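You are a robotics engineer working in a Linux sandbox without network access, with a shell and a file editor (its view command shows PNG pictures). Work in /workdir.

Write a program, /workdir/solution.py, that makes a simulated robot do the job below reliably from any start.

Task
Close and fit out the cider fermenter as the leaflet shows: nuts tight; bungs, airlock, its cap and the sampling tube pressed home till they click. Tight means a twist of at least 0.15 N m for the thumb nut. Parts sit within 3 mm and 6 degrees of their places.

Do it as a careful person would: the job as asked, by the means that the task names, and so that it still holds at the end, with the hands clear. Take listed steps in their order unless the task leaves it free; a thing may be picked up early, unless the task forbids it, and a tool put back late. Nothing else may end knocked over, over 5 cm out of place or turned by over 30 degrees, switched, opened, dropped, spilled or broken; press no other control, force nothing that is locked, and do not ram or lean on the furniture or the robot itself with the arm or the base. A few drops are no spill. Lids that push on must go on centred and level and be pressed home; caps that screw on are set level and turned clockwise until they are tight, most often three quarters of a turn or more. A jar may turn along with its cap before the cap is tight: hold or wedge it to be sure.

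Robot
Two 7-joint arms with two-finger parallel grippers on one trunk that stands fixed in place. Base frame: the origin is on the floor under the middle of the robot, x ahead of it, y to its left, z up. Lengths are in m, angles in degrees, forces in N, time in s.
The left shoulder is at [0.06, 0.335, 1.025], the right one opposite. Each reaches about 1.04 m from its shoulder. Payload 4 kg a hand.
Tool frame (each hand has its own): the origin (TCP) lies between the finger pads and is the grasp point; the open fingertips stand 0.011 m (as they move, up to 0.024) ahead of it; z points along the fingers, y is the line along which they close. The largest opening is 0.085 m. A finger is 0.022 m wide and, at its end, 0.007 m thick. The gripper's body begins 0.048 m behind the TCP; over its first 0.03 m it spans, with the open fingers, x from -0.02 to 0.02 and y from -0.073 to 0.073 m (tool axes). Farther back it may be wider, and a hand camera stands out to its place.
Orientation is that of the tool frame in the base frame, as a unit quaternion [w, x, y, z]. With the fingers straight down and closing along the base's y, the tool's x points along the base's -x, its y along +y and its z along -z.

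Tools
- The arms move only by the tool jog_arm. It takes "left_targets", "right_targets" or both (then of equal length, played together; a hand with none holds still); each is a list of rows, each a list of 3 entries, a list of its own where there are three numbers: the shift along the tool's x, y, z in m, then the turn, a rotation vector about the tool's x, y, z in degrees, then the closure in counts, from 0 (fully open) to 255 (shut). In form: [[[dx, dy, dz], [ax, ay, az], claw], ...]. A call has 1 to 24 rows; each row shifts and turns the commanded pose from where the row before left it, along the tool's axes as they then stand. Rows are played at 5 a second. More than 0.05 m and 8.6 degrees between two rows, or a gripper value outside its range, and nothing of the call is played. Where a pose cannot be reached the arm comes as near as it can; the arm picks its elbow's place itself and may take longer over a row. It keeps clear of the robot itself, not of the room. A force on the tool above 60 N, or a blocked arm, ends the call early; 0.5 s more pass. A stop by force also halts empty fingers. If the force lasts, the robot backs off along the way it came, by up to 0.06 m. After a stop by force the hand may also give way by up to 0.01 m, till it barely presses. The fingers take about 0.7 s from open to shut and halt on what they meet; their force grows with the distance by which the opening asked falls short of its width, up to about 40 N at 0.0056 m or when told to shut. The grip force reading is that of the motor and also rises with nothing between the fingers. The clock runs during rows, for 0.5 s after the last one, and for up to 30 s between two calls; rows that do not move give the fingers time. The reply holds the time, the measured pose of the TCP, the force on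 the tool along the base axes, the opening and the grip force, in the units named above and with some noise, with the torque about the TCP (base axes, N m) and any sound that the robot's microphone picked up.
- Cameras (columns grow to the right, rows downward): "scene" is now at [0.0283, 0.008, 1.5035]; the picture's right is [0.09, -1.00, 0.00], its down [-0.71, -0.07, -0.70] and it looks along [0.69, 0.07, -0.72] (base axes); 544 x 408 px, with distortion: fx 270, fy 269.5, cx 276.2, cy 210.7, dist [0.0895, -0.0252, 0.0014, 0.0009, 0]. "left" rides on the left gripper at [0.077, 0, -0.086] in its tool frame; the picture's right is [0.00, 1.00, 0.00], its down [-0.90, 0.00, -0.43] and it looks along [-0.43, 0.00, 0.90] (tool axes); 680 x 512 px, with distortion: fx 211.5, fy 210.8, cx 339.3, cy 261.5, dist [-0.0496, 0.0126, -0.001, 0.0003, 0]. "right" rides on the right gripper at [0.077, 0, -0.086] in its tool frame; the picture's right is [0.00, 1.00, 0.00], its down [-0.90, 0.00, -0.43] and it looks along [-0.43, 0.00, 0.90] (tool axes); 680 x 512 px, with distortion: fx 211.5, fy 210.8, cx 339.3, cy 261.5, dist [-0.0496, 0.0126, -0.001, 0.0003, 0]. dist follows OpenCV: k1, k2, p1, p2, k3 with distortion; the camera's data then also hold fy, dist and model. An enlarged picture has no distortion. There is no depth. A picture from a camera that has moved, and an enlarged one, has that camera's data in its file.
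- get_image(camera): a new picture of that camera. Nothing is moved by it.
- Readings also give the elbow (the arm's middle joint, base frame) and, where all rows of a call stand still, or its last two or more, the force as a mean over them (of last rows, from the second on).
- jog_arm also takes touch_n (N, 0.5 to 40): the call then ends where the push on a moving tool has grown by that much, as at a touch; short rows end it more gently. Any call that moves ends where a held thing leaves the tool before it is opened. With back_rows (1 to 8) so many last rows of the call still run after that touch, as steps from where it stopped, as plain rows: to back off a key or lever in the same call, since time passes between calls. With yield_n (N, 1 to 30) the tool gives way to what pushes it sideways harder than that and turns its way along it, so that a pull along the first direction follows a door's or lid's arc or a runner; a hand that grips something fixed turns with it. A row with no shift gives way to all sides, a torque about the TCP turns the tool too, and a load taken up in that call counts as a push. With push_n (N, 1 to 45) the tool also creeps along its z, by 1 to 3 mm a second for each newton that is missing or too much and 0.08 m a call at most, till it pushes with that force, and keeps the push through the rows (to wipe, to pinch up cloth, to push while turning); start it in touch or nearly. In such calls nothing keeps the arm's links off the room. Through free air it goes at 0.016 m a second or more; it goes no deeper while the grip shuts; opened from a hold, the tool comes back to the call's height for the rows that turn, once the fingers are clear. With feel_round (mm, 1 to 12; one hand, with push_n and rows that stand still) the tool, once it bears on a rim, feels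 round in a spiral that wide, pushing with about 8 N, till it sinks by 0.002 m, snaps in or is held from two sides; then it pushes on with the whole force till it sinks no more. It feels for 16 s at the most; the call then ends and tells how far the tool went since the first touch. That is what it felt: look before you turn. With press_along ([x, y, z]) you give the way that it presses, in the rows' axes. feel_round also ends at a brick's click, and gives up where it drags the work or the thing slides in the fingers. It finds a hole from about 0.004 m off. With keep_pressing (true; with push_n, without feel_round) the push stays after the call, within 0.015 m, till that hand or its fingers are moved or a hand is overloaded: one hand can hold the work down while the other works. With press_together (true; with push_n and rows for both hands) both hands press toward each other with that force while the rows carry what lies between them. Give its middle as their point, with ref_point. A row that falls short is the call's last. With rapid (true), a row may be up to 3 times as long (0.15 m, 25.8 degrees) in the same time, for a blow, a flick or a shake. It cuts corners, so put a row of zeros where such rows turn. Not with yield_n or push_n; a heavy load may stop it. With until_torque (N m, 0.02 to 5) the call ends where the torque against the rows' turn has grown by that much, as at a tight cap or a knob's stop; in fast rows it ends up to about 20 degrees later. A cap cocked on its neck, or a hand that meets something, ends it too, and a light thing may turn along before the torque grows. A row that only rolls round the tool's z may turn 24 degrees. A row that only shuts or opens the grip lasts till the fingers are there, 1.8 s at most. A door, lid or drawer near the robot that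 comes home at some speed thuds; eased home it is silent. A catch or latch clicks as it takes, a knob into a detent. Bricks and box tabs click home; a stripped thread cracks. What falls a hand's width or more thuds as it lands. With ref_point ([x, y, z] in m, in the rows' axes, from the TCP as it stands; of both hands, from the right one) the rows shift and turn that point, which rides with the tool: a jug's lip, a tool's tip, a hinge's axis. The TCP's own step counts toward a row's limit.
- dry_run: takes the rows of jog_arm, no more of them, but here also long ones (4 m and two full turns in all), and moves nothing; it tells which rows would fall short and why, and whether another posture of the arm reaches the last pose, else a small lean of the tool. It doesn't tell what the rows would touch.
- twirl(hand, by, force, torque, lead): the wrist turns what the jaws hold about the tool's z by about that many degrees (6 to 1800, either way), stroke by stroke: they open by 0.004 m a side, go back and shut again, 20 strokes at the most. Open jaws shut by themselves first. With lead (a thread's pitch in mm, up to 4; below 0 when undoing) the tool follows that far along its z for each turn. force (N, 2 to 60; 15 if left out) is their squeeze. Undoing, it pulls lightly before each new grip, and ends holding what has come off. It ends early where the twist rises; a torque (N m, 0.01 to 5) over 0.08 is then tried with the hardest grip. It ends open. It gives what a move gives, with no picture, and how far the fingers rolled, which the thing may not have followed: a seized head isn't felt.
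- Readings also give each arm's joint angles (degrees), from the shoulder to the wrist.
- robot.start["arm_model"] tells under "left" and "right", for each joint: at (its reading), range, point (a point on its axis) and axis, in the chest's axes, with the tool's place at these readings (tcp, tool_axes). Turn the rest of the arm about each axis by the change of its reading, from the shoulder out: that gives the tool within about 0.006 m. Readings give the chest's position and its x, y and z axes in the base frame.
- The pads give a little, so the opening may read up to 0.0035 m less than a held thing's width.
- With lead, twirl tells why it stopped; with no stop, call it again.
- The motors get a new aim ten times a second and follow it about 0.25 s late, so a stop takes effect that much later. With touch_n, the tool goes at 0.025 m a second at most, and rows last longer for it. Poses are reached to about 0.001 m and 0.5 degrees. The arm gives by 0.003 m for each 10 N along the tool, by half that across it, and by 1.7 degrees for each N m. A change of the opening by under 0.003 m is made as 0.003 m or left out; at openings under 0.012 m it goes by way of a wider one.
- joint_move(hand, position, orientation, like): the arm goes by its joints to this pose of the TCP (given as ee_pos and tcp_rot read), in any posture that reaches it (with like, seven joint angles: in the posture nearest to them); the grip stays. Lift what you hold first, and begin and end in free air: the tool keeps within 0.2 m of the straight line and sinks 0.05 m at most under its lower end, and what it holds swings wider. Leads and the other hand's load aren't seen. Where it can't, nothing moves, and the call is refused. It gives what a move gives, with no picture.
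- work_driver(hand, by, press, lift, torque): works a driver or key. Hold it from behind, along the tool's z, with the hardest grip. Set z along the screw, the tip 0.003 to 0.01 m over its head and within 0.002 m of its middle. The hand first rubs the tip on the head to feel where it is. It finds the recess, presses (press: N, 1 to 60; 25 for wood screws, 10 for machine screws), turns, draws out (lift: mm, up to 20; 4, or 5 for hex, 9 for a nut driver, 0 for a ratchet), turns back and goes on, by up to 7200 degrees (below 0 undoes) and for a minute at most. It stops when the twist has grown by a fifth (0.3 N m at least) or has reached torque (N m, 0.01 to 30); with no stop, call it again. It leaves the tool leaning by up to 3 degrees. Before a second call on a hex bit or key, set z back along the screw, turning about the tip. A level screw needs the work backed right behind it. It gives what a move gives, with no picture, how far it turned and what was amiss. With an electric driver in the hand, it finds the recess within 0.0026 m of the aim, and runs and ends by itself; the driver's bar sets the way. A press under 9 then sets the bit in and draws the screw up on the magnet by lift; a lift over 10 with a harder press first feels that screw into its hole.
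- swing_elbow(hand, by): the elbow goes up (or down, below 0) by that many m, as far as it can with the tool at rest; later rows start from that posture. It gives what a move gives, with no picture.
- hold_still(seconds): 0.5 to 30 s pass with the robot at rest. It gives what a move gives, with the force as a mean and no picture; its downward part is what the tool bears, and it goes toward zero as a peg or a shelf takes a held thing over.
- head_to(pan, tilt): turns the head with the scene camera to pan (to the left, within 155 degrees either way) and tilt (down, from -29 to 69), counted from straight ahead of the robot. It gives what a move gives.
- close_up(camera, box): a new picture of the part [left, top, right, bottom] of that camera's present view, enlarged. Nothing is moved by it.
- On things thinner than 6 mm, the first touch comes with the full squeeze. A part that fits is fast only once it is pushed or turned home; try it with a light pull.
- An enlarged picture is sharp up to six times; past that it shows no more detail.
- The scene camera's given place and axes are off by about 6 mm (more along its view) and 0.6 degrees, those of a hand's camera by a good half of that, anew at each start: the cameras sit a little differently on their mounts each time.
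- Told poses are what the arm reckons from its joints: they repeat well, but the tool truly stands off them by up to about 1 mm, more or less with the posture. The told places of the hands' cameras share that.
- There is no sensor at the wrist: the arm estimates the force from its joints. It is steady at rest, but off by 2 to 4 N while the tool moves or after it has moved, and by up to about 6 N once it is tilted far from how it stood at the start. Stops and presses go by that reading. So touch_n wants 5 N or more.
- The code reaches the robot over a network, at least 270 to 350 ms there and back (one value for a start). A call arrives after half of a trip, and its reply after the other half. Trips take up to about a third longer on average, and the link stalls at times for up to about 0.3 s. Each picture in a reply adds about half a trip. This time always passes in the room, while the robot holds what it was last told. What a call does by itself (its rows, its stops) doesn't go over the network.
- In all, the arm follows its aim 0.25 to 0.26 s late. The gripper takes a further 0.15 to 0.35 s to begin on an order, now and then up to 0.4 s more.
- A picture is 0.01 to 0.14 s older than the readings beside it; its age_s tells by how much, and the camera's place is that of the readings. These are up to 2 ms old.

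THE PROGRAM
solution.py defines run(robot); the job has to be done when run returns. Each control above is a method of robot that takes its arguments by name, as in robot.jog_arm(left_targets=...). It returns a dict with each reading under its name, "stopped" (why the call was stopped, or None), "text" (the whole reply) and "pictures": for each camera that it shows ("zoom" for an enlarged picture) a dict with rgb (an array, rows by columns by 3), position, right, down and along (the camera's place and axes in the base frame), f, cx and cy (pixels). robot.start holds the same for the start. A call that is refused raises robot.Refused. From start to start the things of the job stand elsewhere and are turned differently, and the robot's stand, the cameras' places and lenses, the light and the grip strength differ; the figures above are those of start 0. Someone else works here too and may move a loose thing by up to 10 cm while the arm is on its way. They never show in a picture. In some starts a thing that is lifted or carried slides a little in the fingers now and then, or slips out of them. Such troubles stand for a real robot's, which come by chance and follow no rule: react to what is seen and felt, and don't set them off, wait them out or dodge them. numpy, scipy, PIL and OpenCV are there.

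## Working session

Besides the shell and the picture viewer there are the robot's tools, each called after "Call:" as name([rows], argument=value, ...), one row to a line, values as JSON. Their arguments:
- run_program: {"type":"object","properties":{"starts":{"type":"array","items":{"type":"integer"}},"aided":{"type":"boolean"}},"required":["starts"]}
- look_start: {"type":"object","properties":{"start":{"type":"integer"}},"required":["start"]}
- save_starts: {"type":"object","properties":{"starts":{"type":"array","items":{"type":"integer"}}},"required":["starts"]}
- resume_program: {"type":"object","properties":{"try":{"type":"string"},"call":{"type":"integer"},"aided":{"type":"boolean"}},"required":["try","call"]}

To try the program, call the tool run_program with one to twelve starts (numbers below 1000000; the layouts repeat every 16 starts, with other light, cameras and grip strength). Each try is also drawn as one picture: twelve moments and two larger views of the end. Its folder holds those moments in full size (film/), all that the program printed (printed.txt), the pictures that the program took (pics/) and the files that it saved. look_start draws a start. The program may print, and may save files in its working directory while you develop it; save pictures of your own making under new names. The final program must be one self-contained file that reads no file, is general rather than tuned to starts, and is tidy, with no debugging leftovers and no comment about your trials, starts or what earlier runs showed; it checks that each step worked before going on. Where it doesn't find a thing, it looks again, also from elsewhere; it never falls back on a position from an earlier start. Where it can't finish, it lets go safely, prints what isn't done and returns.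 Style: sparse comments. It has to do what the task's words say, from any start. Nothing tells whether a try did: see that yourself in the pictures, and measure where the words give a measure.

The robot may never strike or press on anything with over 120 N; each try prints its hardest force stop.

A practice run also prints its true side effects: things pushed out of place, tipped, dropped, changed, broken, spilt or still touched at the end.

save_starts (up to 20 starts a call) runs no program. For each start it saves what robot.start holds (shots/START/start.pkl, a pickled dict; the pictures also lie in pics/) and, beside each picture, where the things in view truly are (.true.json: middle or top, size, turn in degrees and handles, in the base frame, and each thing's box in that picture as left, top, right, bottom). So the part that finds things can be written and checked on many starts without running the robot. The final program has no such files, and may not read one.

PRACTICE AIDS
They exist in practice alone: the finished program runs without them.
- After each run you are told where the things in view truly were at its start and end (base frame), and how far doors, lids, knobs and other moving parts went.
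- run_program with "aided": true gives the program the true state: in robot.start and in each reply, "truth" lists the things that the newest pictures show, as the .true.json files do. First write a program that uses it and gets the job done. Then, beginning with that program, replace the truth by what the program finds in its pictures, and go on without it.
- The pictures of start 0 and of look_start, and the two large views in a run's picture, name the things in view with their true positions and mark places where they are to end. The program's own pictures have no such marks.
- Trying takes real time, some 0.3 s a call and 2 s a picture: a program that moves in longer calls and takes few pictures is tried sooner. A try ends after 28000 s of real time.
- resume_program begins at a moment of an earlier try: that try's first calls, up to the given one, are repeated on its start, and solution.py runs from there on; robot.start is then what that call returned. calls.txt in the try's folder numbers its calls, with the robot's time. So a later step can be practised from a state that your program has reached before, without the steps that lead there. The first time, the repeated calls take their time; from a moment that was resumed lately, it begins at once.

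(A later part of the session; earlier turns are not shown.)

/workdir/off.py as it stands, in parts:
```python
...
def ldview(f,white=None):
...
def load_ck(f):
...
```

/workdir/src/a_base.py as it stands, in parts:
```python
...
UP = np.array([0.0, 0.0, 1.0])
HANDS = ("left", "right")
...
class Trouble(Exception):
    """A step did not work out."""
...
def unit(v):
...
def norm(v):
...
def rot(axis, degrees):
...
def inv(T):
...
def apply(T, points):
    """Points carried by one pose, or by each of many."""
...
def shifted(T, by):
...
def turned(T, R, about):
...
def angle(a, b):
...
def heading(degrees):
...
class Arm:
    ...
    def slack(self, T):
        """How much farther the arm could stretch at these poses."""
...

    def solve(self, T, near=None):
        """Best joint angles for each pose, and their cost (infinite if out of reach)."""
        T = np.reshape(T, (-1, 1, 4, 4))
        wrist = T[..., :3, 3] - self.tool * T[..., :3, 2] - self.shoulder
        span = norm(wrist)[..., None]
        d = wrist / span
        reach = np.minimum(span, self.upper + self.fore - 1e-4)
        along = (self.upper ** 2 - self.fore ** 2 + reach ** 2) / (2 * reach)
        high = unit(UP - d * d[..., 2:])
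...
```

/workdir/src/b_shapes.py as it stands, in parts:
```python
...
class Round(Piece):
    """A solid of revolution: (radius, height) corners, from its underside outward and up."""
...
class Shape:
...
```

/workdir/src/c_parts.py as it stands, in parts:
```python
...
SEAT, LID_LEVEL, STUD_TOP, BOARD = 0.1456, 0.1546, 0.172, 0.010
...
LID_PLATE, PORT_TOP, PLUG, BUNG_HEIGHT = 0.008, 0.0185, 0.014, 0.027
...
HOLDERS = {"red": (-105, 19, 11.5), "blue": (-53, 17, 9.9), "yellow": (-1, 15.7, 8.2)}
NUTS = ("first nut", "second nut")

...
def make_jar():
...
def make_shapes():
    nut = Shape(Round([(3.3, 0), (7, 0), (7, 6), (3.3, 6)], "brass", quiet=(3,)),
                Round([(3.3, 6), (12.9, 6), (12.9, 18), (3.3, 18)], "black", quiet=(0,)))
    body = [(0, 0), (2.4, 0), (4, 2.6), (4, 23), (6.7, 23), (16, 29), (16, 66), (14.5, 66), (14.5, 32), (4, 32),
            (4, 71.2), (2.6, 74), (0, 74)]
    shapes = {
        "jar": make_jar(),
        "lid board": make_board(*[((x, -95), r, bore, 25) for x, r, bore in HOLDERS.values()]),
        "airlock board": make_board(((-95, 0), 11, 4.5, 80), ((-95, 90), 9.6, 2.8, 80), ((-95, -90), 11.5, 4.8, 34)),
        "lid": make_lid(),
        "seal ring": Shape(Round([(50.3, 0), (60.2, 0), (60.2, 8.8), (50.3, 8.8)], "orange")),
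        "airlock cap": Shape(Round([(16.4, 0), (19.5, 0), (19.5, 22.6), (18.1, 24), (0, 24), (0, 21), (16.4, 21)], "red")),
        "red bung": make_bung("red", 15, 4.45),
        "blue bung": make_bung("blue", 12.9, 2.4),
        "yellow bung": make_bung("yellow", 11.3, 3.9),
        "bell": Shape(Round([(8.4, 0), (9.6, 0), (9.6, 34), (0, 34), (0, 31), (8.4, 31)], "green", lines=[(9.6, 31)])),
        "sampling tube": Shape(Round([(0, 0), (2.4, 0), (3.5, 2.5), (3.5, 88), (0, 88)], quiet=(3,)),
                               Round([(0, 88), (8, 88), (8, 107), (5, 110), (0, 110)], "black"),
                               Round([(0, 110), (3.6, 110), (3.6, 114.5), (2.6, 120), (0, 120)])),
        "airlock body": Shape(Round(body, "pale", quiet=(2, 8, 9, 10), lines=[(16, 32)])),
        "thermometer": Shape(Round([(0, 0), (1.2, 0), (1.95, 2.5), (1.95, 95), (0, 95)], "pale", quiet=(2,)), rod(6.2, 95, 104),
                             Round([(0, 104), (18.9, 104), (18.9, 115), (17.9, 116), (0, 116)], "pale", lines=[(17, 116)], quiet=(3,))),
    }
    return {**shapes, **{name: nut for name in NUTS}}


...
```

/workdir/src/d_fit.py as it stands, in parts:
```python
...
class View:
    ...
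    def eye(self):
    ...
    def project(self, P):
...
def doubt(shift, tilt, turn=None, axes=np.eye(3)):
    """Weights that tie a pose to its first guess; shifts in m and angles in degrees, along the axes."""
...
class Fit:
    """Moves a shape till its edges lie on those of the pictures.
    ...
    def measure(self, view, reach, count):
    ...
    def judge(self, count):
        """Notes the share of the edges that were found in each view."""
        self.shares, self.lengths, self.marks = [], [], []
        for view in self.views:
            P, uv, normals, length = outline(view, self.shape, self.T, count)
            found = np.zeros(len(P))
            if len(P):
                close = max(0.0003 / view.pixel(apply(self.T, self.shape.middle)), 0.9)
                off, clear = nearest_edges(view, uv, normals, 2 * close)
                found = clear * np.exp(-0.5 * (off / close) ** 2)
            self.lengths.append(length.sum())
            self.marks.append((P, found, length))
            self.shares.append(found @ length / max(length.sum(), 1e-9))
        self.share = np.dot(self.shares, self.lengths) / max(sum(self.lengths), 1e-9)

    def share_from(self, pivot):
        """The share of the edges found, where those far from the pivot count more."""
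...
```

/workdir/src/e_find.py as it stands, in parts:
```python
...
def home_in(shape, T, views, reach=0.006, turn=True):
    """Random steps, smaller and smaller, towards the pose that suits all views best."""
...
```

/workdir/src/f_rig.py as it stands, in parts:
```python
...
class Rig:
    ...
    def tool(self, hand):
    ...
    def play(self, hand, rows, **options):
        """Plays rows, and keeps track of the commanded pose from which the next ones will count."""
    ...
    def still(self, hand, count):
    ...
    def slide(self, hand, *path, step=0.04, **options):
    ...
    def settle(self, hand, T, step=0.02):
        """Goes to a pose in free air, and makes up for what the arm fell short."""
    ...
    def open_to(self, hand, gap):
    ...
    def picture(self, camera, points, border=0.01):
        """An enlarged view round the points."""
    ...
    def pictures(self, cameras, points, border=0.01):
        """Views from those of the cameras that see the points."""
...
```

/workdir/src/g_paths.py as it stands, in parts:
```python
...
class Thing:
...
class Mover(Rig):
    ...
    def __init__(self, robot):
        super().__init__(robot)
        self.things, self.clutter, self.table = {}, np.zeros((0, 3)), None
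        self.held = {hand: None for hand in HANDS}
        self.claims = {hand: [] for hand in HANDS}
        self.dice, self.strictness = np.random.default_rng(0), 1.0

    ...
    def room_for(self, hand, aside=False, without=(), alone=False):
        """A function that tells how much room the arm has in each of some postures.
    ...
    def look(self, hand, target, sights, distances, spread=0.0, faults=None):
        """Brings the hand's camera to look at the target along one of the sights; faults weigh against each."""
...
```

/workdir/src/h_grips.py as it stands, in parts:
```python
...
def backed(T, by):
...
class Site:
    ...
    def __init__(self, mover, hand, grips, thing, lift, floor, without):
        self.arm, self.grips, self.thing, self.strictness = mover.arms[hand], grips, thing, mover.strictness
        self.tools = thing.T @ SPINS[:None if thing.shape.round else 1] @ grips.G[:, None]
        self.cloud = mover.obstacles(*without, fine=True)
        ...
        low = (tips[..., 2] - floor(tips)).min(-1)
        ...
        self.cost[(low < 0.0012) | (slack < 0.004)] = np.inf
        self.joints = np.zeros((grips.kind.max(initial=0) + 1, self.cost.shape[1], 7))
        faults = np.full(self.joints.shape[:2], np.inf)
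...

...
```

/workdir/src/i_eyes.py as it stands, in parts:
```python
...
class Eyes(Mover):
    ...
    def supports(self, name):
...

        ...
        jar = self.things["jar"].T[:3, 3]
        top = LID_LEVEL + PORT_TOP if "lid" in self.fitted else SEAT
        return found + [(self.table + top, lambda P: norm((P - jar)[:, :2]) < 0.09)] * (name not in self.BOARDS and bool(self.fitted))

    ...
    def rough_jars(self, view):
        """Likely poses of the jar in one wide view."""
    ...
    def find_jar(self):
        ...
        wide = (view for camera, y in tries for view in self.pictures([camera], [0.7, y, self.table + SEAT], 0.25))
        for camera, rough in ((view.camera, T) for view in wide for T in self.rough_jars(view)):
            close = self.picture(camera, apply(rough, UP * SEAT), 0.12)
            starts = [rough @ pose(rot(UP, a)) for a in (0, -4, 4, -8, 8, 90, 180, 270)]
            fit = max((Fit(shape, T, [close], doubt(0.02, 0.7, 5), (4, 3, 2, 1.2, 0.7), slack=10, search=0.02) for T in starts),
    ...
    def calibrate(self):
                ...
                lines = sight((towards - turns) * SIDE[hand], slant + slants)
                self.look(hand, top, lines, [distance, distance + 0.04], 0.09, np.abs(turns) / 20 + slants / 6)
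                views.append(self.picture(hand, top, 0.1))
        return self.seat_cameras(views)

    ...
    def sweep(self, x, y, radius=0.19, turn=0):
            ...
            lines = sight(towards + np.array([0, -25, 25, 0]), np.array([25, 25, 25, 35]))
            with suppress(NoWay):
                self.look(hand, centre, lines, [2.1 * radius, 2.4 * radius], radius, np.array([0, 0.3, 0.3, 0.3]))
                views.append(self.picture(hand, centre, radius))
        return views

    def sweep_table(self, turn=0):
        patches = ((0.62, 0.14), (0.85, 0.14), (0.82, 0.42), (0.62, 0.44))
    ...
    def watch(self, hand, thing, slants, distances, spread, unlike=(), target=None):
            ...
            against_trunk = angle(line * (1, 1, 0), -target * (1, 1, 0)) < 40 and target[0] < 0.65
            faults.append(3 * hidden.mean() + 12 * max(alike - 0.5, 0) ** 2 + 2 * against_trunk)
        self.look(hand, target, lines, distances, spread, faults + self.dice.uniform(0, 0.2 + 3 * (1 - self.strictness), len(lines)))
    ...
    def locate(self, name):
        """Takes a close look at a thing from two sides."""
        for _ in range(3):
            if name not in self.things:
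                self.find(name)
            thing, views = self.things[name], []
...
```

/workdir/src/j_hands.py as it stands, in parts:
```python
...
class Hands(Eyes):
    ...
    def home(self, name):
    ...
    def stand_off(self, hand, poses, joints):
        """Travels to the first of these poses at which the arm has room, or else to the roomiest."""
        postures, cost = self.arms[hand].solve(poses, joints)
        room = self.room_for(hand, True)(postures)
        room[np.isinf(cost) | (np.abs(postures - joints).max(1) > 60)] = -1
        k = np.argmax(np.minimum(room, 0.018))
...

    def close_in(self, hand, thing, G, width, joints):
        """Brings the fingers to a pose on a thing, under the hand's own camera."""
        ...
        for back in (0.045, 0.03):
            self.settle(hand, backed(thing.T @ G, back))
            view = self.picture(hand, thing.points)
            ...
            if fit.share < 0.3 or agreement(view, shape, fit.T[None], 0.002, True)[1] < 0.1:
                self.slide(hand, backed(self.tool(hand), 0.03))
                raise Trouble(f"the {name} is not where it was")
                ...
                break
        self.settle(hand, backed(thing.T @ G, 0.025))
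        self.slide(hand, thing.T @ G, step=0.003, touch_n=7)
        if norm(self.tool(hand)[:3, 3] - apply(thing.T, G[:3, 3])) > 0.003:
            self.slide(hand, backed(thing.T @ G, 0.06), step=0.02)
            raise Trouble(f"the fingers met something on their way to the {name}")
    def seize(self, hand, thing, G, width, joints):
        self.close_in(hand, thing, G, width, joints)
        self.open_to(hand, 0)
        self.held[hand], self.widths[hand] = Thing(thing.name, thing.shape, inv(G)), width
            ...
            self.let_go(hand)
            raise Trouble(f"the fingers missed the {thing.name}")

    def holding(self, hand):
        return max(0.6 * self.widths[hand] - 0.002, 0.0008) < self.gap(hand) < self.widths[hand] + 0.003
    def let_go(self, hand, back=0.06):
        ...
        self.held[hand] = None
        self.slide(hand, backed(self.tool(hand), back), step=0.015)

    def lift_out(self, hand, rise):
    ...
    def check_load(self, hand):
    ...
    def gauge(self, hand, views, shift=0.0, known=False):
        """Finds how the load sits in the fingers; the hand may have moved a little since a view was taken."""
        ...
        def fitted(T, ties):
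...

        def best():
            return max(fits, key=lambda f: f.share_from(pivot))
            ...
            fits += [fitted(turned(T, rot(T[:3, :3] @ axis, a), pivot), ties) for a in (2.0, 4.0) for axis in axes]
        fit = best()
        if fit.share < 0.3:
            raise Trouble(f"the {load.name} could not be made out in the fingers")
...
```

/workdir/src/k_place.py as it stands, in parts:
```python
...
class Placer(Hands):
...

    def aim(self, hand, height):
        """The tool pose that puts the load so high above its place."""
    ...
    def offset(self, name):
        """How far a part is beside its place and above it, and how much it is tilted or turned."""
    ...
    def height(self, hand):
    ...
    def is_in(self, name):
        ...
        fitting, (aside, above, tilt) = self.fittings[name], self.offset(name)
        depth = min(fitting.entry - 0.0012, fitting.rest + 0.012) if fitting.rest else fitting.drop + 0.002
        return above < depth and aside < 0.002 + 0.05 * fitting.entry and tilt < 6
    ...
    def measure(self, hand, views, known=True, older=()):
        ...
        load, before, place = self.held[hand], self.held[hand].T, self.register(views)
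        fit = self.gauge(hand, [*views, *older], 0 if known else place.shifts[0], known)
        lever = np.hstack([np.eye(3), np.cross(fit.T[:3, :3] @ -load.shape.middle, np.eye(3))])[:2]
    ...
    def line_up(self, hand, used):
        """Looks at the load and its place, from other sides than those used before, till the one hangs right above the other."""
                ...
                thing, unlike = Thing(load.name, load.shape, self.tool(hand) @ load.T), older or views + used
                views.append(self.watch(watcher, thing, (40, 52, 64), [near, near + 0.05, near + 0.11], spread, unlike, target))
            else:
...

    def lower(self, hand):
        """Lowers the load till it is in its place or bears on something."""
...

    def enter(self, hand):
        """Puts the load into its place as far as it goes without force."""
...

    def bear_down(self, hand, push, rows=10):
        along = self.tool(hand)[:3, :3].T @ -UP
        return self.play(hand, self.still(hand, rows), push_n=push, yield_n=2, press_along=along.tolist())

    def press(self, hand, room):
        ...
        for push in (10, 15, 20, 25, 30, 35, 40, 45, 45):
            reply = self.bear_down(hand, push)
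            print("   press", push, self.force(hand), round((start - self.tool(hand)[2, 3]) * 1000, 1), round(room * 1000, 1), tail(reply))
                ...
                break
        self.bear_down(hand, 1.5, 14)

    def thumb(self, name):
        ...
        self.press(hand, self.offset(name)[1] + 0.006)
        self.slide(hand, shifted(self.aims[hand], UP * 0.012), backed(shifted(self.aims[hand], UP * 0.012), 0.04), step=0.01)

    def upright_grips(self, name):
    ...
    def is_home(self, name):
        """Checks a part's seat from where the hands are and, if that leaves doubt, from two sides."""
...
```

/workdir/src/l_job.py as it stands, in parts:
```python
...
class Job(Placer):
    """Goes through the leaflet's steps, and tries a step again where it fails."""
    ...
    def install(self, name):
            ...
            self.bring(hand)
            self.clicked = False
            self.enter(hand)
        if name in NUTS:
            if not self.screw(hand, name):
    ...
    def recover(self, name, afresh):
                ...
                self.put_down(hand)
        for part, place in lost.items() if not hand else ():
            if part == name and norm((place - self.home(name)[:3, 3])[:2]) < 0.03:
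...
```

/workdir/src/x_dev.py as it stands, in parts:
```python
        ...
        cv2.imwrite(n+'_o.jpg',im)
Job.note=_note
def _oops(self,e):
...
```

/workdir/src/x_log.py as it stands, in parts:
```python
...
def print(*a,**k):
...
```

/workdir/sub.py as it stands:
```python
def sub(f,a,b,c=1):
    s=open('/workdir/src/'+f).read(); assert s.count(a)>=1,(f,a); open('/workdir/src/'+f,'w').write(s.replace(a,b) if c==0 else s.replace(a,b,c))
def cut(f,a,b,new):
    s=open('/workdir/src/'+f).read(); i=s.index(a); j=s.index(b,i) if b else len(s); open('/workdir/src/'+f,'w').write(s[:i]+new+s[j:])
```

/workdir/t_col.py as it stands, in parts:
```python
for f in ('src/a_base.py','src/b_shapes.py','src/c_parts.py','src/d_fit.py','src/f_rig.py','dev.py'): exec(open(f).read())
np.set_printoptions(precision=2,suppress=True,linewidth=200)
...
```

View /tmp/m.png

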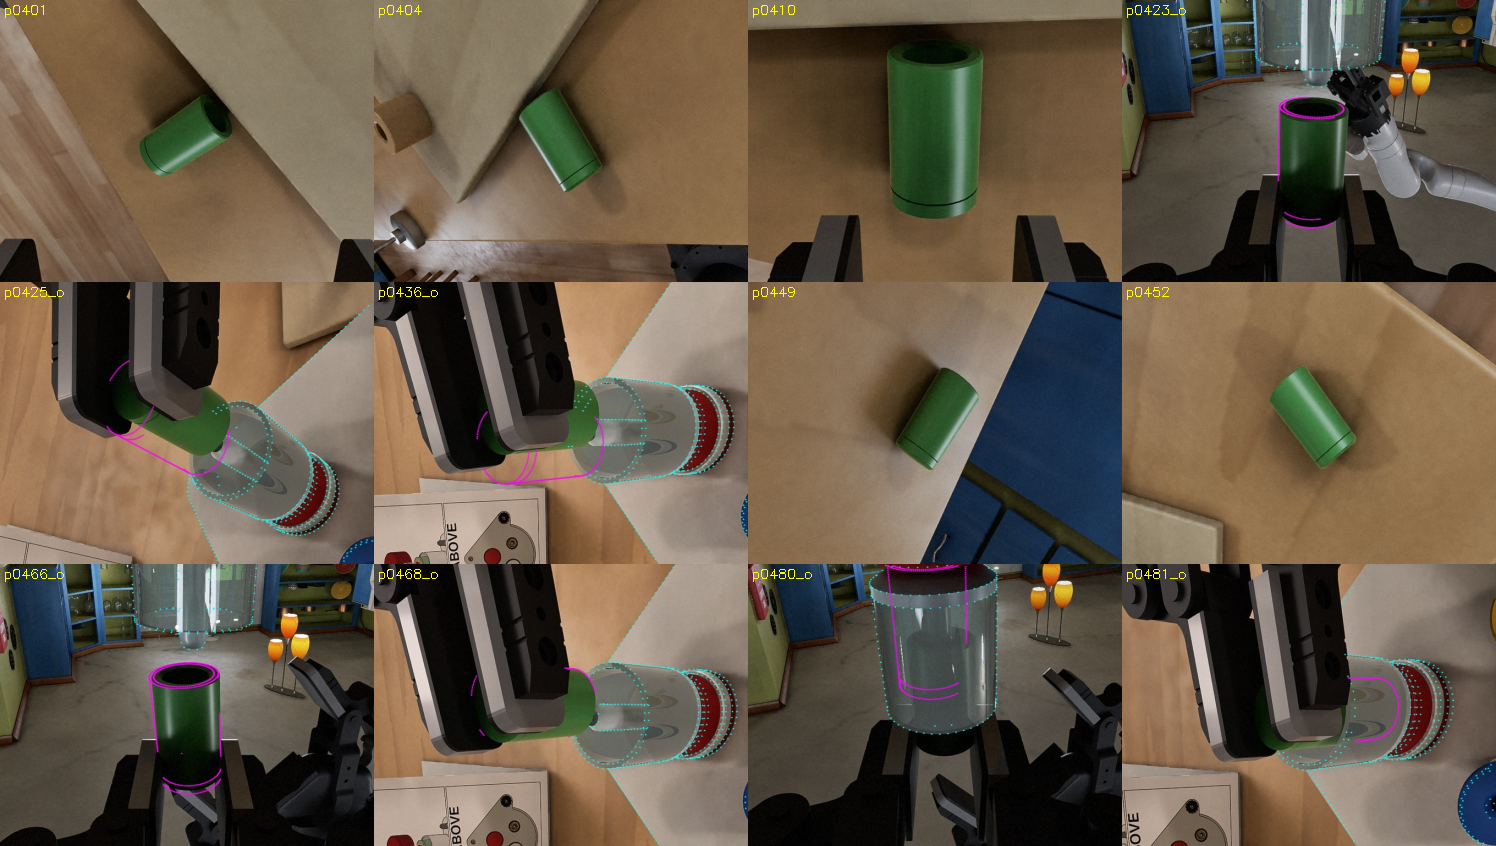

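```bash
cd /workdir/runs/025_start11 && python3 ../../mont.py /tmp/m.png 4 0.55 p0157.png p0159.png p0165.png p0193_o.jpg p0194_o.jpg p0198_o.jpg p0199_o.jpg p0206.png
```

```text
(no output)
```

View /tmp/m.png

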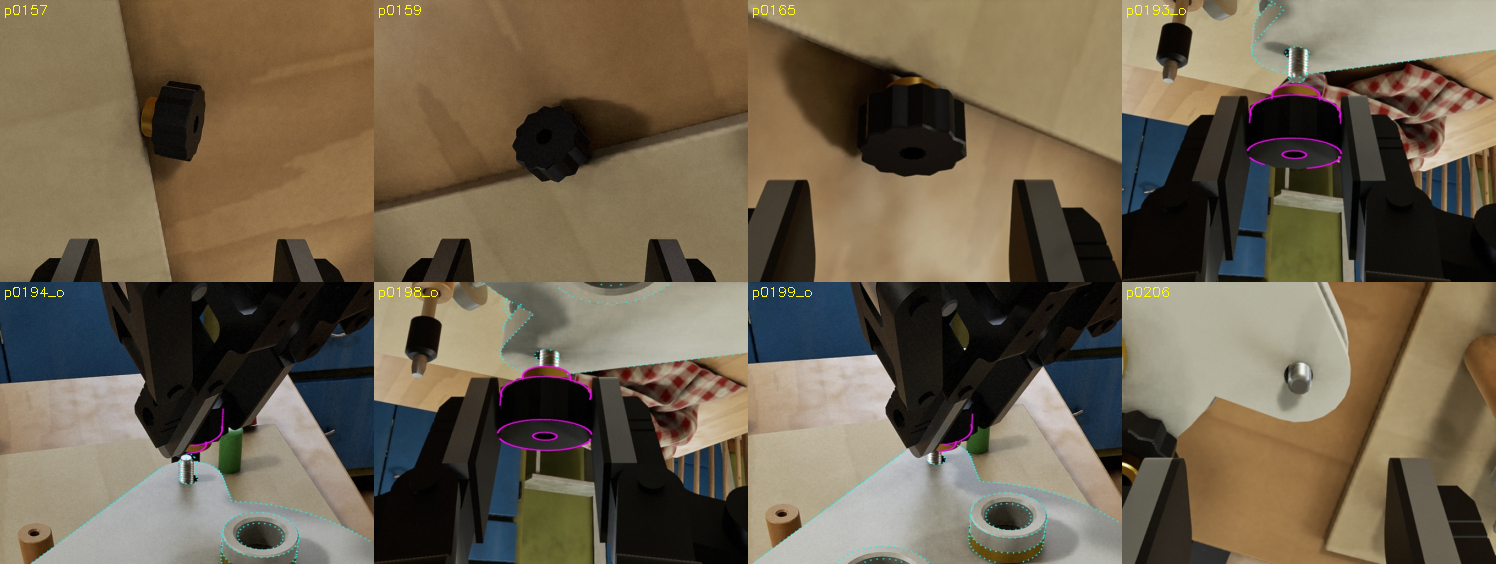

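```bash
cd /workdir/runs/025_start11 && python3 - <<'E'
import cv2,numpy as np
def c(f,x,y,w=150,h=130): 
    im=cv2.imread(f); return cv2.resize(im[y-h//2:y+h//2,x-w//2:x+w//2],None,fx=2.5,fy=2.5,interpolation=cv2.INTER_CUBIC)
r1=[c('p0193_o.jpg',318,135),c('p0194_o.jpg',345,320),c('p0198_o.jpg',315,150),c('p0199_o.jpg',345,305)]
r2=[c('p0193.png',318,135),c('p0194.png',345,320),c('p0198.png',315,150),c('p0199.png',345,305)]
cv2.imwrite('/tmp/m.png',np.vstack([np.hstack(r1),np.hstack(r2)]))
E
```

```text
(no output)
```

View /tmp/m.png

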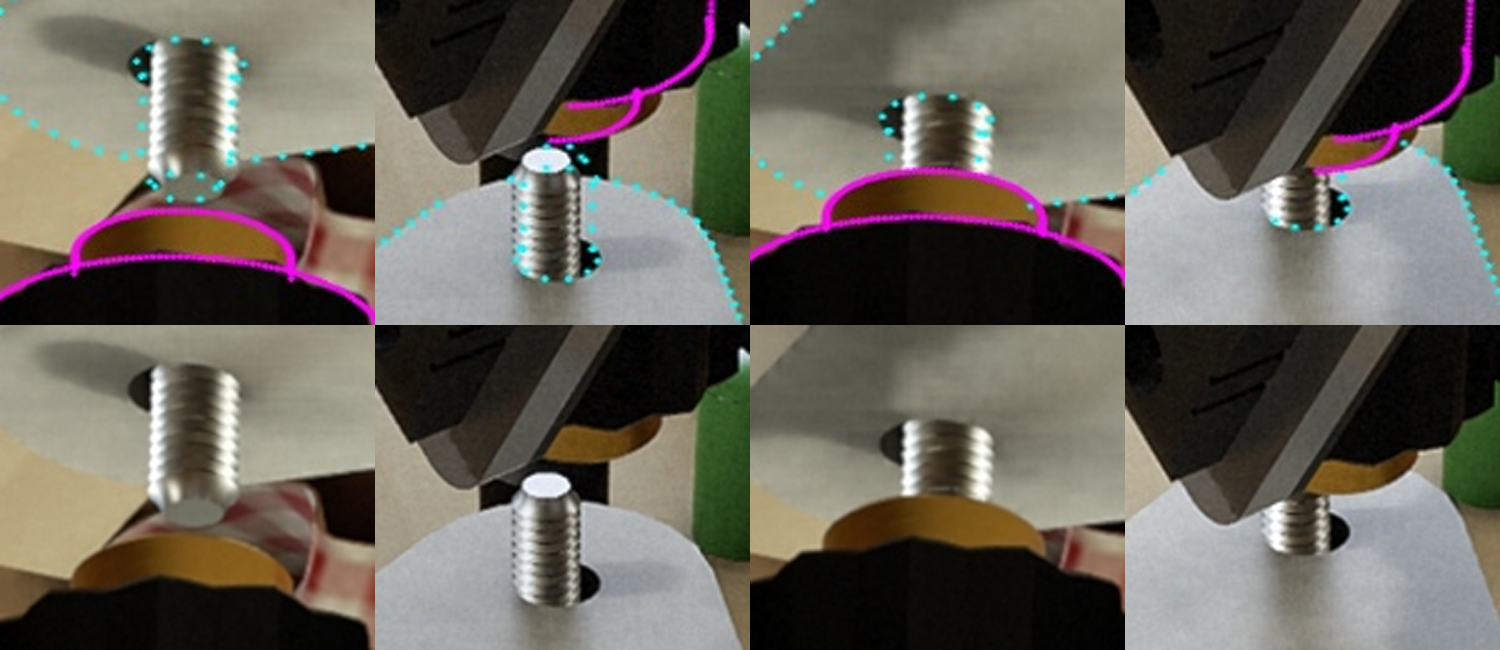

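```bash
cd /workdir && mkdir -p bak/src4 && cp src/* bak/src4/ && python3 - <<'E'
from sub import *
sub('a_base.py','''    def solve(self, T, near=None):''','''    def within_reach(self, T, slack=0.015):
        """The pose, leaned about its TCP as far as the arm needs to reach it."""
        axis = np.cross(-T[:3, 2], self.shoulder - T[:3, 3])
        leaned = np.array([turned(T, R, T[:3, 3]) for R in rot(axis, np.arange(0, 20, 0.5))])
        return leaned[np.argmax(np.minimum(self.slack(leaned), slack))]

    def solve(self, T, near=None):''')
sub('j_hands.py','''        postures, cost = self.arms[hand].solve(poses, joints)
        room = self.room_for(hand, True)(postures)
''','''        poses = np.array([self.arms[hand].within_reach(T) for T in poses])
        postures, cost = self.arms[hand].solve(poses, joints)
        room = self.room_for(hand, True)(postures)
''')
sub('j_hands.py','''    def close_in(self, hand, thing, G, width, joints):''','''    def behind(self, hand, T, by):
        return self.arms[hand].within_reach(backed(T, by), min(by / 5, 0.015))

    def close_in(self, hand, thing, G, width, joints):''')
sub('j_hands.py','self.settle(hand, backed(thing.T @ G, back))','self.settle(hand, self.behind(hand, thing.T @ G, back))')
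sub('j_hands.py','self.slide(hand, backed(self.tool(hand), 0.03))','self.slide(hand, self.behind(hand, self.tool(hand), 0.03))')
sub('j_hands.py','self.settle(hand, backed(thing.T @ G, 0.025))','self.settle(hand, self.behind(hand, thing.T @ G, 0.025))')
sub('j_hands.py','self.slide(hand, backed(thing.T @ G, 0.06), step=0.02)','self.draw_back(hand, 0.05)')
sub('j_hands.py','''        self.slide(hand, backed(self.tool(hand), back), step=0.015)
''','''        self.draw_back(hand, back)

    def draw_back(self, hand, by):
        self.slide(hand, *[self.behind(hand, self.tool(hand), share * by) for share in (0.4, 1)], step=0.015)
''')
sub('j_hands.py','self.slide(hand, self.behind(hand, self.tool(hand), 0.03))','self.draw_back(hand, 0.03)')
sub('k_place.py','''        self.slide(hand, shifted(self.aims[hand], UP * 0.012), backed(shifted(self.aims[hand], UP * 0.012), 0.04), step=0.01)
''','''        self.slide(hand, shifted(self.aims[hand], UP * 0.012), step=0.01)
        self.draw_back(hand, 0.04)
''')
# shunned grips
sub('j_hands.py','''        self.close_in(hand, thing, G, width, joints)
        self.open_to(hand, 0)''','''        self.tried.append(thing.T @ G)
        self.close_in(hand, thing, G, width, joints)
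        self.open_to(hand, 0)''')
sub('j_hands.py','''            raise Trouble(f"the fingers missed the {thing.name}")
''','''            raise Trouble(f"the fingers missed the {thing.name}")
        self.tried.pop()
''')
sub('g_paths.py','self.dice, self.strictness = np.random.default_rng(0), 1.0','self.dice, self.strictness, self.tried = np.random.default_rng(0), 1.0, []')
sub('h_grips.py','''        self.joints = np.zeros((grips.kind''','''        for failed in mover.tried:
            apart = np.sqrt(np.sum((self.tools - failed)[..., :3, :3] ** 2, (-1, -2)))
            self.cost += 2 * np.maximum(1 - apart / 0.7, 0) * (norm((self.tools - failed)[..., :3, 3]) < 0.02)
        self.joints = np.zeros((grips.kind''')
# calibrate, find_jar
sub('i_eyes.py','''                self.look(hand, top, lines, [distance, distance + 0.04], 0.09, np.abs(turns) / 20 + slants / 6)
                views.append(self.picture(hand, top, 0.1))
''','''                with suppress(NoWay):
                    self.look(hand, top, lines, [distance, distance + 0.04], 0.09, np.abs(turns) / 20 + slants / 6)
                    views.append(self.picture(hand, top, 0.1))
            if not any(view.camera == hand for view in views):
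                raise Trouble(f"the {hand} hand gets no view of the jar")
''')
sub('i_eyes.py','''        for camera, rough in ((view.camera, T) for view in wide for T in self.rough_jars(view)):
            close = self.picture(camera, apply(rough, UP * SEAT), 0.12)
''','''        roughs = ((view.camera, T) for view in wide for T in self.rough_jars(view))
        for rough, close in ((T, view) for camera, T in roughs for view in self.pictures([camera], apply(T, UP * SEAT), 0.12)):
''')
sub('i_eyes.py','''        top = LID_LEVEL + PORT_TOP if "lid" in self.fitted else SEAT
''','''        top = LID_LEVEL + LID_PLATE + 0.003 if "lid" in self.fitted else SEAT
''')
sub('i_eyes.py','''            faults.append(3 * hidden.mean() +''','''            faults.append(3 * np.average(hidden, weights=(norm(P - target) + 0.01) ** -2) +''')
sub('k_place.py','(40, 52, 64)','(45, 58, 70, 80)')
# least share
sub('d_fit.py','''        self.share = np.dot(self.shares, self.lengths) / max(sum(self.lengths), 1e-9)
''','''        self.share = np.dot(self.shares, self.lengths) / max(sum(self.lengths), 1e-9)
        self.least = min(share for share, length in zip(self.shares, self.lengths) if length >= 0.15 * max(self.lengths))
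''')
cut('j_hands.py','''        def best():''','''        fit = best()
''','''        def merit(fit):
            moved = norm(apply(fit.T @ inv(first), pivot) - pivot) / (0.012 if known else 0.025)
            return (fit.share_from(pivot) + 0.3 * fit.least) * np.exp(-moved ** 2)

        def best():
            return max(fits, key=merit)

        def poor():
            return best().share < 0.45 or best().least < 0.25

        fits, pivot = [fitted(first, ties * (12 if known else 1))], apply(tool, 0.008 * UP)
        if not known or poor():
            fits.append(fitted(home_in(load.shape, first, views, 0.003), ties))
            fits += [fitted(shifted(best().T, d * unit(pivot - views[0].eye)), ties) for d in (-0.0025, 0.0025)]
        if poor():
            swung = [turned(first, rot(tool[:3, 1], a), pivot) for a in (0.0, -12.0, 12.0, -25.0, 25.0)]
            fits += [fitted(home_in(load.shape, T, views, 0.007), ties) for T in swung]
            fits += [fitted(shifted(first, d * tool[:3, 2]), ties) for d in (-0.008, -0.005, 0.005)]
        if not known and load.shape.height > 0.05:
            T, axes = best().T, heading(np.arange(0, 360, 60.0))
            fits += [fitted(turned(T, rot(T[:3, :3] @ axis, a), pivot), ties) for a in (2.0, 4.0) for axis in axes]
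''')
# studs
sub('k_place.py','''    def aim(self, hand, height):''','''    def find_studs(self, views):
        """The lid has some play on the jar, so the studs are looked at on their own."""
        jar, lid = self.things["jar"], self.things["lid"]
        for view in views:
            view.screens = view.screens + [(lid.shape, lid.T)]
        fit = Fit(self.shapes["studs"], jar.T, views, doubt((0.0004, 0.0004, 0.0001), 0.01, 0.4), (1.2, 0.8, 0.5), 0.05, count=500)
        if fit.share > 0.35:
            jar.T = fit.T

    def aim(self, hand, height):''')
sub('k_place.py','''        fit = self.gauge(hand, [*views''','''        if load.name in NUTS:
            self.find_studs(views)
        fit = self.gauge(hand, [*views''')
sub('c_parts.py','''        "jar": make_jar(),
''','''        "jar": jar,
        "studs": Shape(*jar.pieces[5::2]),
''')
sub('c_parts.py','''    nut = Shape(Round([(3.3, 0)''','''    jar = make_jar()
    nut = Shape(Round([(3.3, 0)''')
sub('k_place.py','depth = min(fitting.entry - 0.0012, fitting.rest + 0.012) if','depth = fitting.rest + 0.35 * (fitting.entry - fitting.rest) if')
cut('k_place.py','    def lower(self, hand):','    def enter(','''    def lower(self, hand, feel):
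        """Lowers the load till it is in its place; where it bears on an edge it may give way to the side, or feel round."""
        fitting = self.fittings[self.held[hand].name]
        for _ in range(3):
            before = self.height(hand)
            self.slide(hand, self.aim(hand, fitting.drop or -0.002), step=0.0015, touch_n=6)
            self.check_load(hand)
            if self.height(hand) < fitting.drop + fitting.rest + 0.001:
                return
            if self.height(hand) > before - 0.001:
                break
        self.bear_down(hand, 8, **{"feel_round": 4} if feel else {"yield_n": 1})
        self.bear_down(hand, 1.5, yield_n=2)

''')
sub('k_place.py','''        for _ in range(3):
            used = self.line_up(hand, used)
            self.lower(hand)''','''        for attempt in range(3):
            used = self.line_up(hand, used)
            self.lower(hand, attempt > 0)''')
sub('k_place.py','''    def bear_down(self, hand, push, rows=10):
        along = self.tool(hand)[:3, :3].T @ -UP
        return self.play(hand, self.still(hand, rows), push_n=push, yield_n=2, press_along=along.tolist())''','''    def bear_down(self, hand, push, rows=10, **options):
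        along = self.tool(hand)[:3, :3].T @ -UP
        return self.play(hand, self.still(hand, rows), push_n=push, press_along=along.tolist(), **options)''')
sub('k_place.py','reply = self.bear_down(hand, push)','reply = self.bear_down(hand, push, yield_n=2)')
sub('k_place.py','self.bear_down(hand, 1.5, 14)','self.bear_down(hand, 1.5, 14, yield_n=2)')
sub('l_job.py','''        for part, place in lost.items() if not hand else ():''','''        if not hand and not lost and name in self.things and self.offset(name)[0] < 0.01:
            self.is_home(name)
        for part, place in lost.items() if not hand else ():''')
sub('l_job.py','''        self.clicked = False

    def recover''','''        self.clicked, self.tried = False, []

    def recover''')
E
cat > /tmp/t8.py <<'E'
exec(open('/workdir/off.py').read())
exec(open('/workdir/src/x_dev.py').read().split('Job.note')[0])
import os
def at(g,d,ns):
    V=[ldview(f'{d}/p{n:04d}') for n in ns]
    for v,n in zip(V,ns): v.n=n
    hs=V[-1].hands
    g.tool=lambda h: hs[HANDS.index(h)][1]
    return V
Job.note=_note; Job.check_load=lambda s,h:None
os.makedirs('/tmp/o',exist_ok=True); os.chdir('/tmp/o')
d='/workdir/runs/025_start11'
g=load_ck(d+'/ck_207.pkl'); V=at(g,d,[198,199]); T=g.things.pop('second nut').T; g.held['right']=Thing('second nut',g.shapes['second nut'],inv(g.tool('right'))@T)
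for ns,kn in (([189,191],False),([193,194],True),([198,199],True)):
    V=at(g,d,ns); j=g.home('second nut')[:3,3]-g.things['lid'].T[:3,3]; t=time.time(); g.measure('right',V,kn); print((g.home('second nut')[:3,3]-g.things['lid'].T[:3,3]-j)*1000,np.array(g.offset('second nut'))*(1000,1000,1),time.time()-t)
d='/workdir/runs/025_start10'
for ns in ([423,425],[434,436]):
    g=load_ck(d+'/ck_428.pkl'); V=at(g,d,ns);t=time.time(); g.measure('right',V,False); print(time.time()-t)
E
OMP_NUM_THREADS=1 python3 /tmp/t8.py; cd /tmp/o; python3 /workdir/mont.py /tmp/m.png 3 0.7 p0191_o.jpg p0193_o.jpg p0194_o.jpg p0199_o.jpg p0425_o.jpg p0436_o.jpg
```

```text
  p[189, 191] place [0.73 0.7 ] sh [1.0, 0.5] part [0.74 0.59] off [-0.  -0.2 -0.2] [ 0.1  0.1 -0. ] u0.26
[ 0.7894  0.0158 -0.0426] [ 2.0421 22.634   0.8793] 0.9458134174346924
  p[193, 194] place [0.76 0.74] sh [0.6, 0.5] part [0.73 0.6 ] off [ 0.1  0.3 -0. ] [-0.  -0.1 -0. ] u0.23
[ 0.0929  0.0102 -0.0449] [ 0.6165 14.5364  0.179 ] 0.5278820991516113
  p[198, 199] place [0.66 0.7 ] sh [0.5, 0.9] part [0.74 0.64] off [-0.   0.   0.2] [-0.1  0.   0. ] u0.23
[ 0.0137 -0.0069 -0.0068] [1.6506 7.9981 0.1894] 0.5439620018005371
  p[423, 425] place [0.79 0.59] sh [2.4, 1.3] part [0.5  0.85] off [-7.6 -0.9 -2. ] [-3.   3.1 -0.6] u0.17
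2.0211992263793945
  p[434, 436] place [0.77 0.71] sh [2.3, 1.4] part [0.58 0.15] off [2.3 0.6 0.4] [-1.4 -0.1  0. ] u0.18
2.0954627990722656
```

View /tmp/m.png

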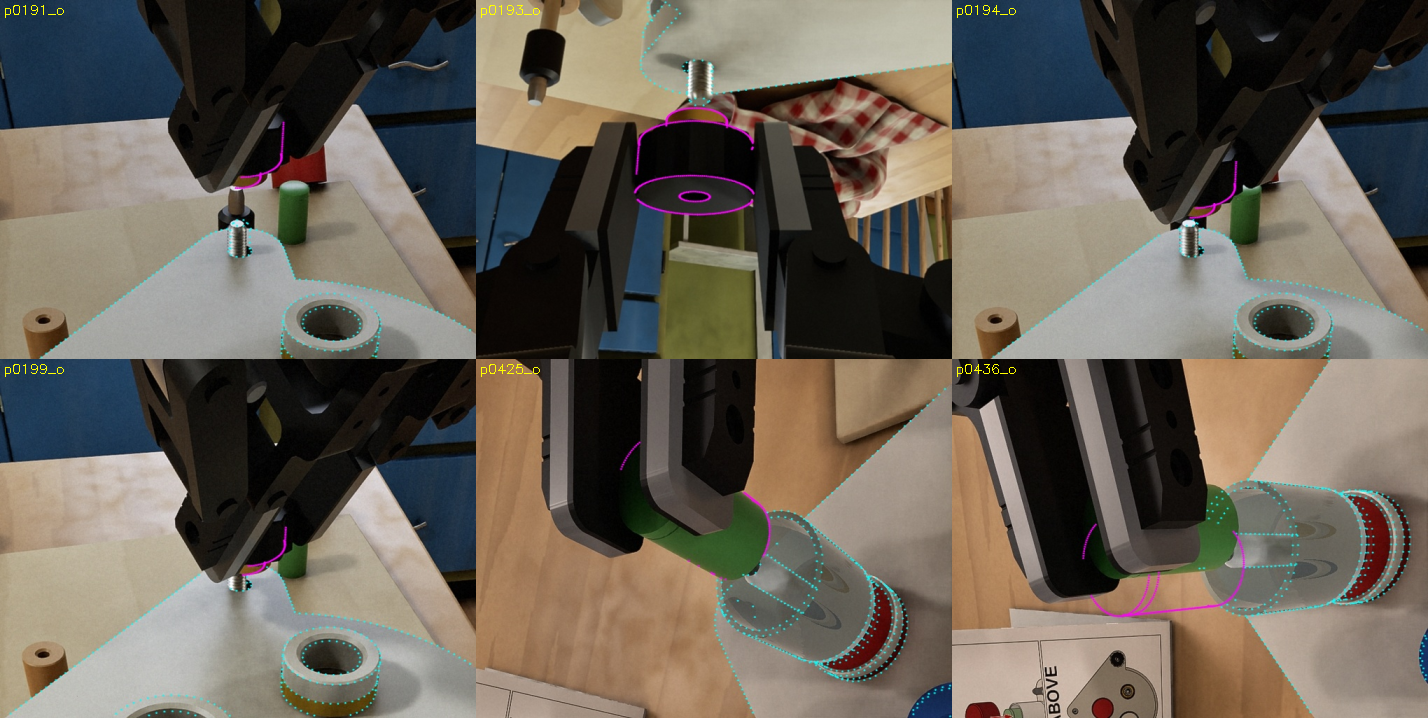

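```bash
cd /workdir && python3 - <<'E'
from sub import *
sub('j_hands.py','''        fit = best()
''','''        fit = best(); self.dbg=[(merit(f),f,first) for f in fits]
''')
E
cat >> /tmp/t8.py <<'E'
    for m,f,first in g.dbg: print(round(m,2),np.round(f.shares,2),np.round(f.lengths,3),((apply(f.T,f.shape.middle)-apply(first,f.shape.middle))@g.tool('right')[:3,:3]*1000).round(1),round(angle(f.T[:3,2],first[:3,2])))
E
OMP_NUM_THREADS=1 python3 /tmp/t8.py | tail -32;  cd /tmp/o; python3 /workdir/mont.py /tmp/m.png 2 1 p0423_o.jpg p0434_o.jpg
```

```text
  p[193, 194] place [0.76 0.74] sh [0.6, 0.5] part [0.73 0.6 ] off [ 0.1  0.3 -0. ] [-0.  -0.1 -0. ] u0.23
[ 0.0929  0.0102 -0.0449] [ 0.6165 14.5364  0.179 ] 0.5492315292358398
  p[198, 199] place [0.66 0.7 ] sh [0.5, 0.9] part [0.74 0.64] off [-0.   0.   0.2] [-0.1  0.   0. ] u0.23
[ 0.0137 -0.0069 -0.0068] [1.6506 7.9981 0.1894] 0.5523855686187744
  p[423, 425] place [0.79 0.59] sh [2.4, 1.3] part [0.5  0.85] off [-7.6 -0.9 -2. ] [-3.   3.1 -0.6] u0.17
2.1572015285491943
0.37 [0.48 0.05] [0.18  0.109] [ 0.   0.6 -0. ] 0
0.45 [0.47 0.16] [0.178 0.096] [ 1.   0.6 -3.7] 4
0.44 [0.46 0.13] [0.179 0.093] [ 1.8  0.9 -4.8] 4
0.37 [0.42 0.11] [0.179 0.106] [-0.4  0.8 -1.7] 5
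0.71 [0.5  0.84] [0.186 0.087] [ 3.1  1.5 -8.4] 4
0.6 [0.46 0.71] [0.186 0.088] [ 3.3  1.5 -8.3] 3
0.72 [0.5  0.85] [0.181 0.089] [ 2.9  1.6 -8.3] 4
0.17 [0.36 0.15] [0.142 0.147] [-2.9  0.4 13.6] 56
0.49 [0.52 0.21] [0.183 0.094] [ 1.9  1.6 -5.5] 1
0.56 [0.34 0.69] [0.18  0.085] [ 2.1  0.4 -8.8] 2
0.42 [0.4 0.2] [0.179 0.094] [-0.1  0.3 -3.8] 1
0.22 [0.32 0.04] [0.178 0.132] [-1.4  0.3  6.3] 3
  p[434, 436] place [0.77 0.71] sh [2.3, 1.4] part [0.58 0.15] off [2.3 0.6 0.4] [-1.4 -0.1  0. ] u0.18
2.1301915645599365
0.46 [0.5  0.16] [0.18  0.096] [0.1 0.4 0.3] 1
0.51 [0.58 0.15] [0.17 0.1 ] [0.2 2.2 0.4] 1
0.46 [0.65 0.03] [0.172 0.093] [ 1.   2.1 -1.4] 1
0.47 [0.51 0.17] [0.169 0.105] [-0.7  2.3  1.9] 2
0.33 [0.5  0.12] [0.181 0.043] [ 7.5  1.3 -9.5] 6
0.35 [0.5  0.15] [0.186 0.044] [ 7.4  1.3 -9. ] 5
0.38 [0.41 0.14] [0.189 0.093] [ 4.6  1.4 -2.6] 14
0.45 [0.49 0.19] [0.17  0.101] [0.9 0.5 3. ] 12
0.45 [0.55 0.15] [0.143 0.093] [0.6 1.4 1.9] 21
0.31 [0.24 0.45] [0.181 0.068] [ 0.8 -0.  -8. ] 2
0.43 [0.47 0.17] [0.18  0.079] [ 0.5  0.2 -4.5] 2
0.39 [0.46 0.15] [0.178 0.107] [-0.9 -0.1  4.5] 1
```

View /tmp/m.png

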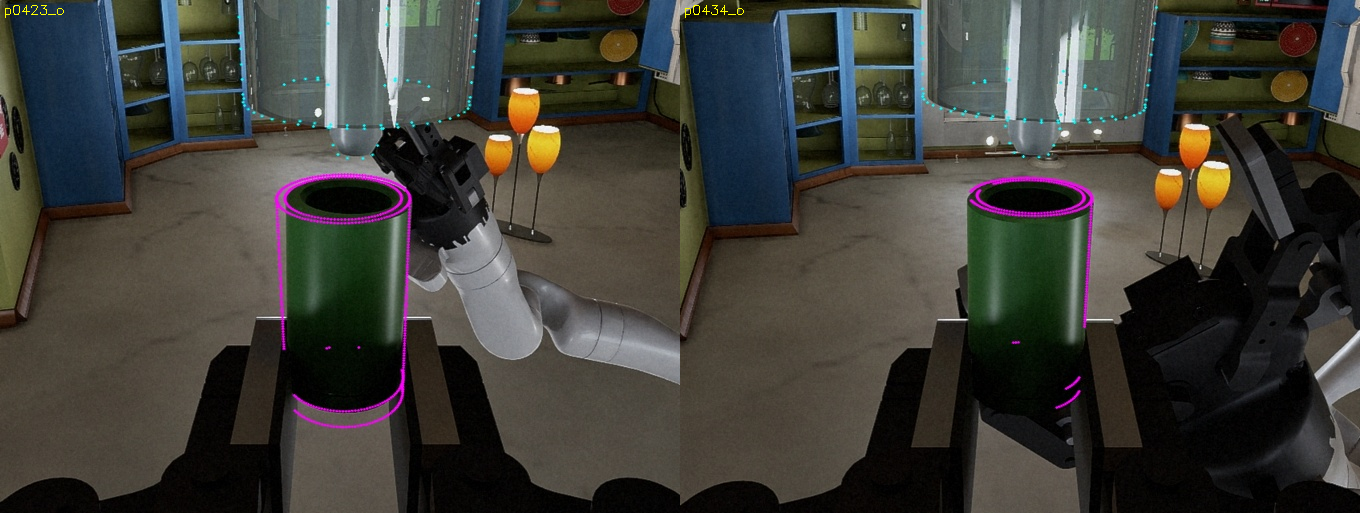

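```bash
cd /workdir && cat > /tmp/t9.py <<'E'
exec(open('/tmp/t8.py').read().split("d='/workdir/runs/025_start11'")[0])
d='/workdir/runs/025_start10'; out=[]
for ck,ns in ((428,[423,425]),(428,[434,436]),(428,[476,477])):
    g=load_ck(d+f'/ck_{ck}.pkl'); V=at(g,d,ns); eyes=[v.eye.copy() for v in V]; print(g.held['right'].T.round(4)); g.measure('right',V,False); print(g.held['right'].T.round(4))
    print([((v.eye-e)@g.tool('right')[:3,:3]*1000).round(1) for v,e in zip(V,eyes)])
    v=V[1]; im=cv2.imread(f'p{v.n:04d}_o.jpg'); s,T=v.hands[1]
    for c in apply(T,s.corners)[[0,3]]:
        uv=v.project(c)
        for i in range(8):
            for j in (1,2,4):
                if not i&j: cv2.line(im,tuple(uv[i].astype(int)),tuple(uv[i|j].astype(int)),(0,255,255),1)
    out.append(im)
cv2.imwrite('/tmp/m.png',cv2.resize(np.hstack(out),None,fx=0.8,fy=0.8))
E
OMP_NUM_THREADS=1 python3 /tmp/t9.py
```

```text
[[-0.0374 -0.0398 -0.9985  0.0349]
 [-0.0002  0.9992 -0.0398 -0.0003]
 [ 0.9993 -0.0013 -0.0374  0.0201]
 [ 0.      0.      0.      1.    ]]
  p[423, 425] place [0.79 0.59] sh [2.4, 1.3] part [0.5  0.85] off [-7.6 -0.9 -2. ] [-3.   3.1 -0.6] u0.17
[[ 0.0172  0.0126 -0.9998  0.0371]
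 [-0.01    0.9999  0.0124 -0.0011]
 [ 0.9998  0.0098  0.0173  0.0126]
 [ 0.      0.      0.      1.    ]]
[array([-0.7, -1.5,  1.7]), array([ 0.5,  1.2, -0.3])]
[[-0.0374 -0.0398 -0.9985  0.0349]
 [-0.0002  0.9992 -0.0398 -0.0003]
 [ 0.9993 -0.0013 -0.0374  0.0201]
 [ 0.      0.      0.      1.    ]]
  p[434, 436] place [0.77 0.71] sh [2.3, 1.4] part [0.58 0.15] off [2.3 0.6 0.4] [-1.4 -0.1  0. ] u0.18
[[-0.0385 -0.0146 -0.9992  0.0343]
 [ 0.0005  0.9999 -0.0147  0.0003]
 [ 0.9993 -0.0011 -0.0385  0.0224]
 [ 0.      0.      0.      1.    ]]
[array([-0.7, -1.2,  1.8]), array([ 0.7,  1.2, -0.4])]
[[-0.0374 -0.0398 -0.9985  0.0349]
 [-0.0002  0.9992 -0.0398 -0.0003]
 [ 0.9993 -0.0013 -0.0374  0.0201]
 [ 0.      0.      0.      1.    ]]
  p[476, 477] place [0.82 0.71] sh [2.0, 2.0] part [0.61 0.68] off [-4.6 -2.2 -0.8] [-4.4  3.6 -0.1] u0.15
[[ 0.0255  0.0365 -0.999   0.0359]
 [-0.0021  0.9993  0.0365 -0.0025]
 [ 0.9997  0.0012  0.0255  0.0156]
 [ 0.      0.      0.      1.    ]]
[array([ 0.3, -1.8, -0.9]), array([0.6, 1.8, 0.8])]
```

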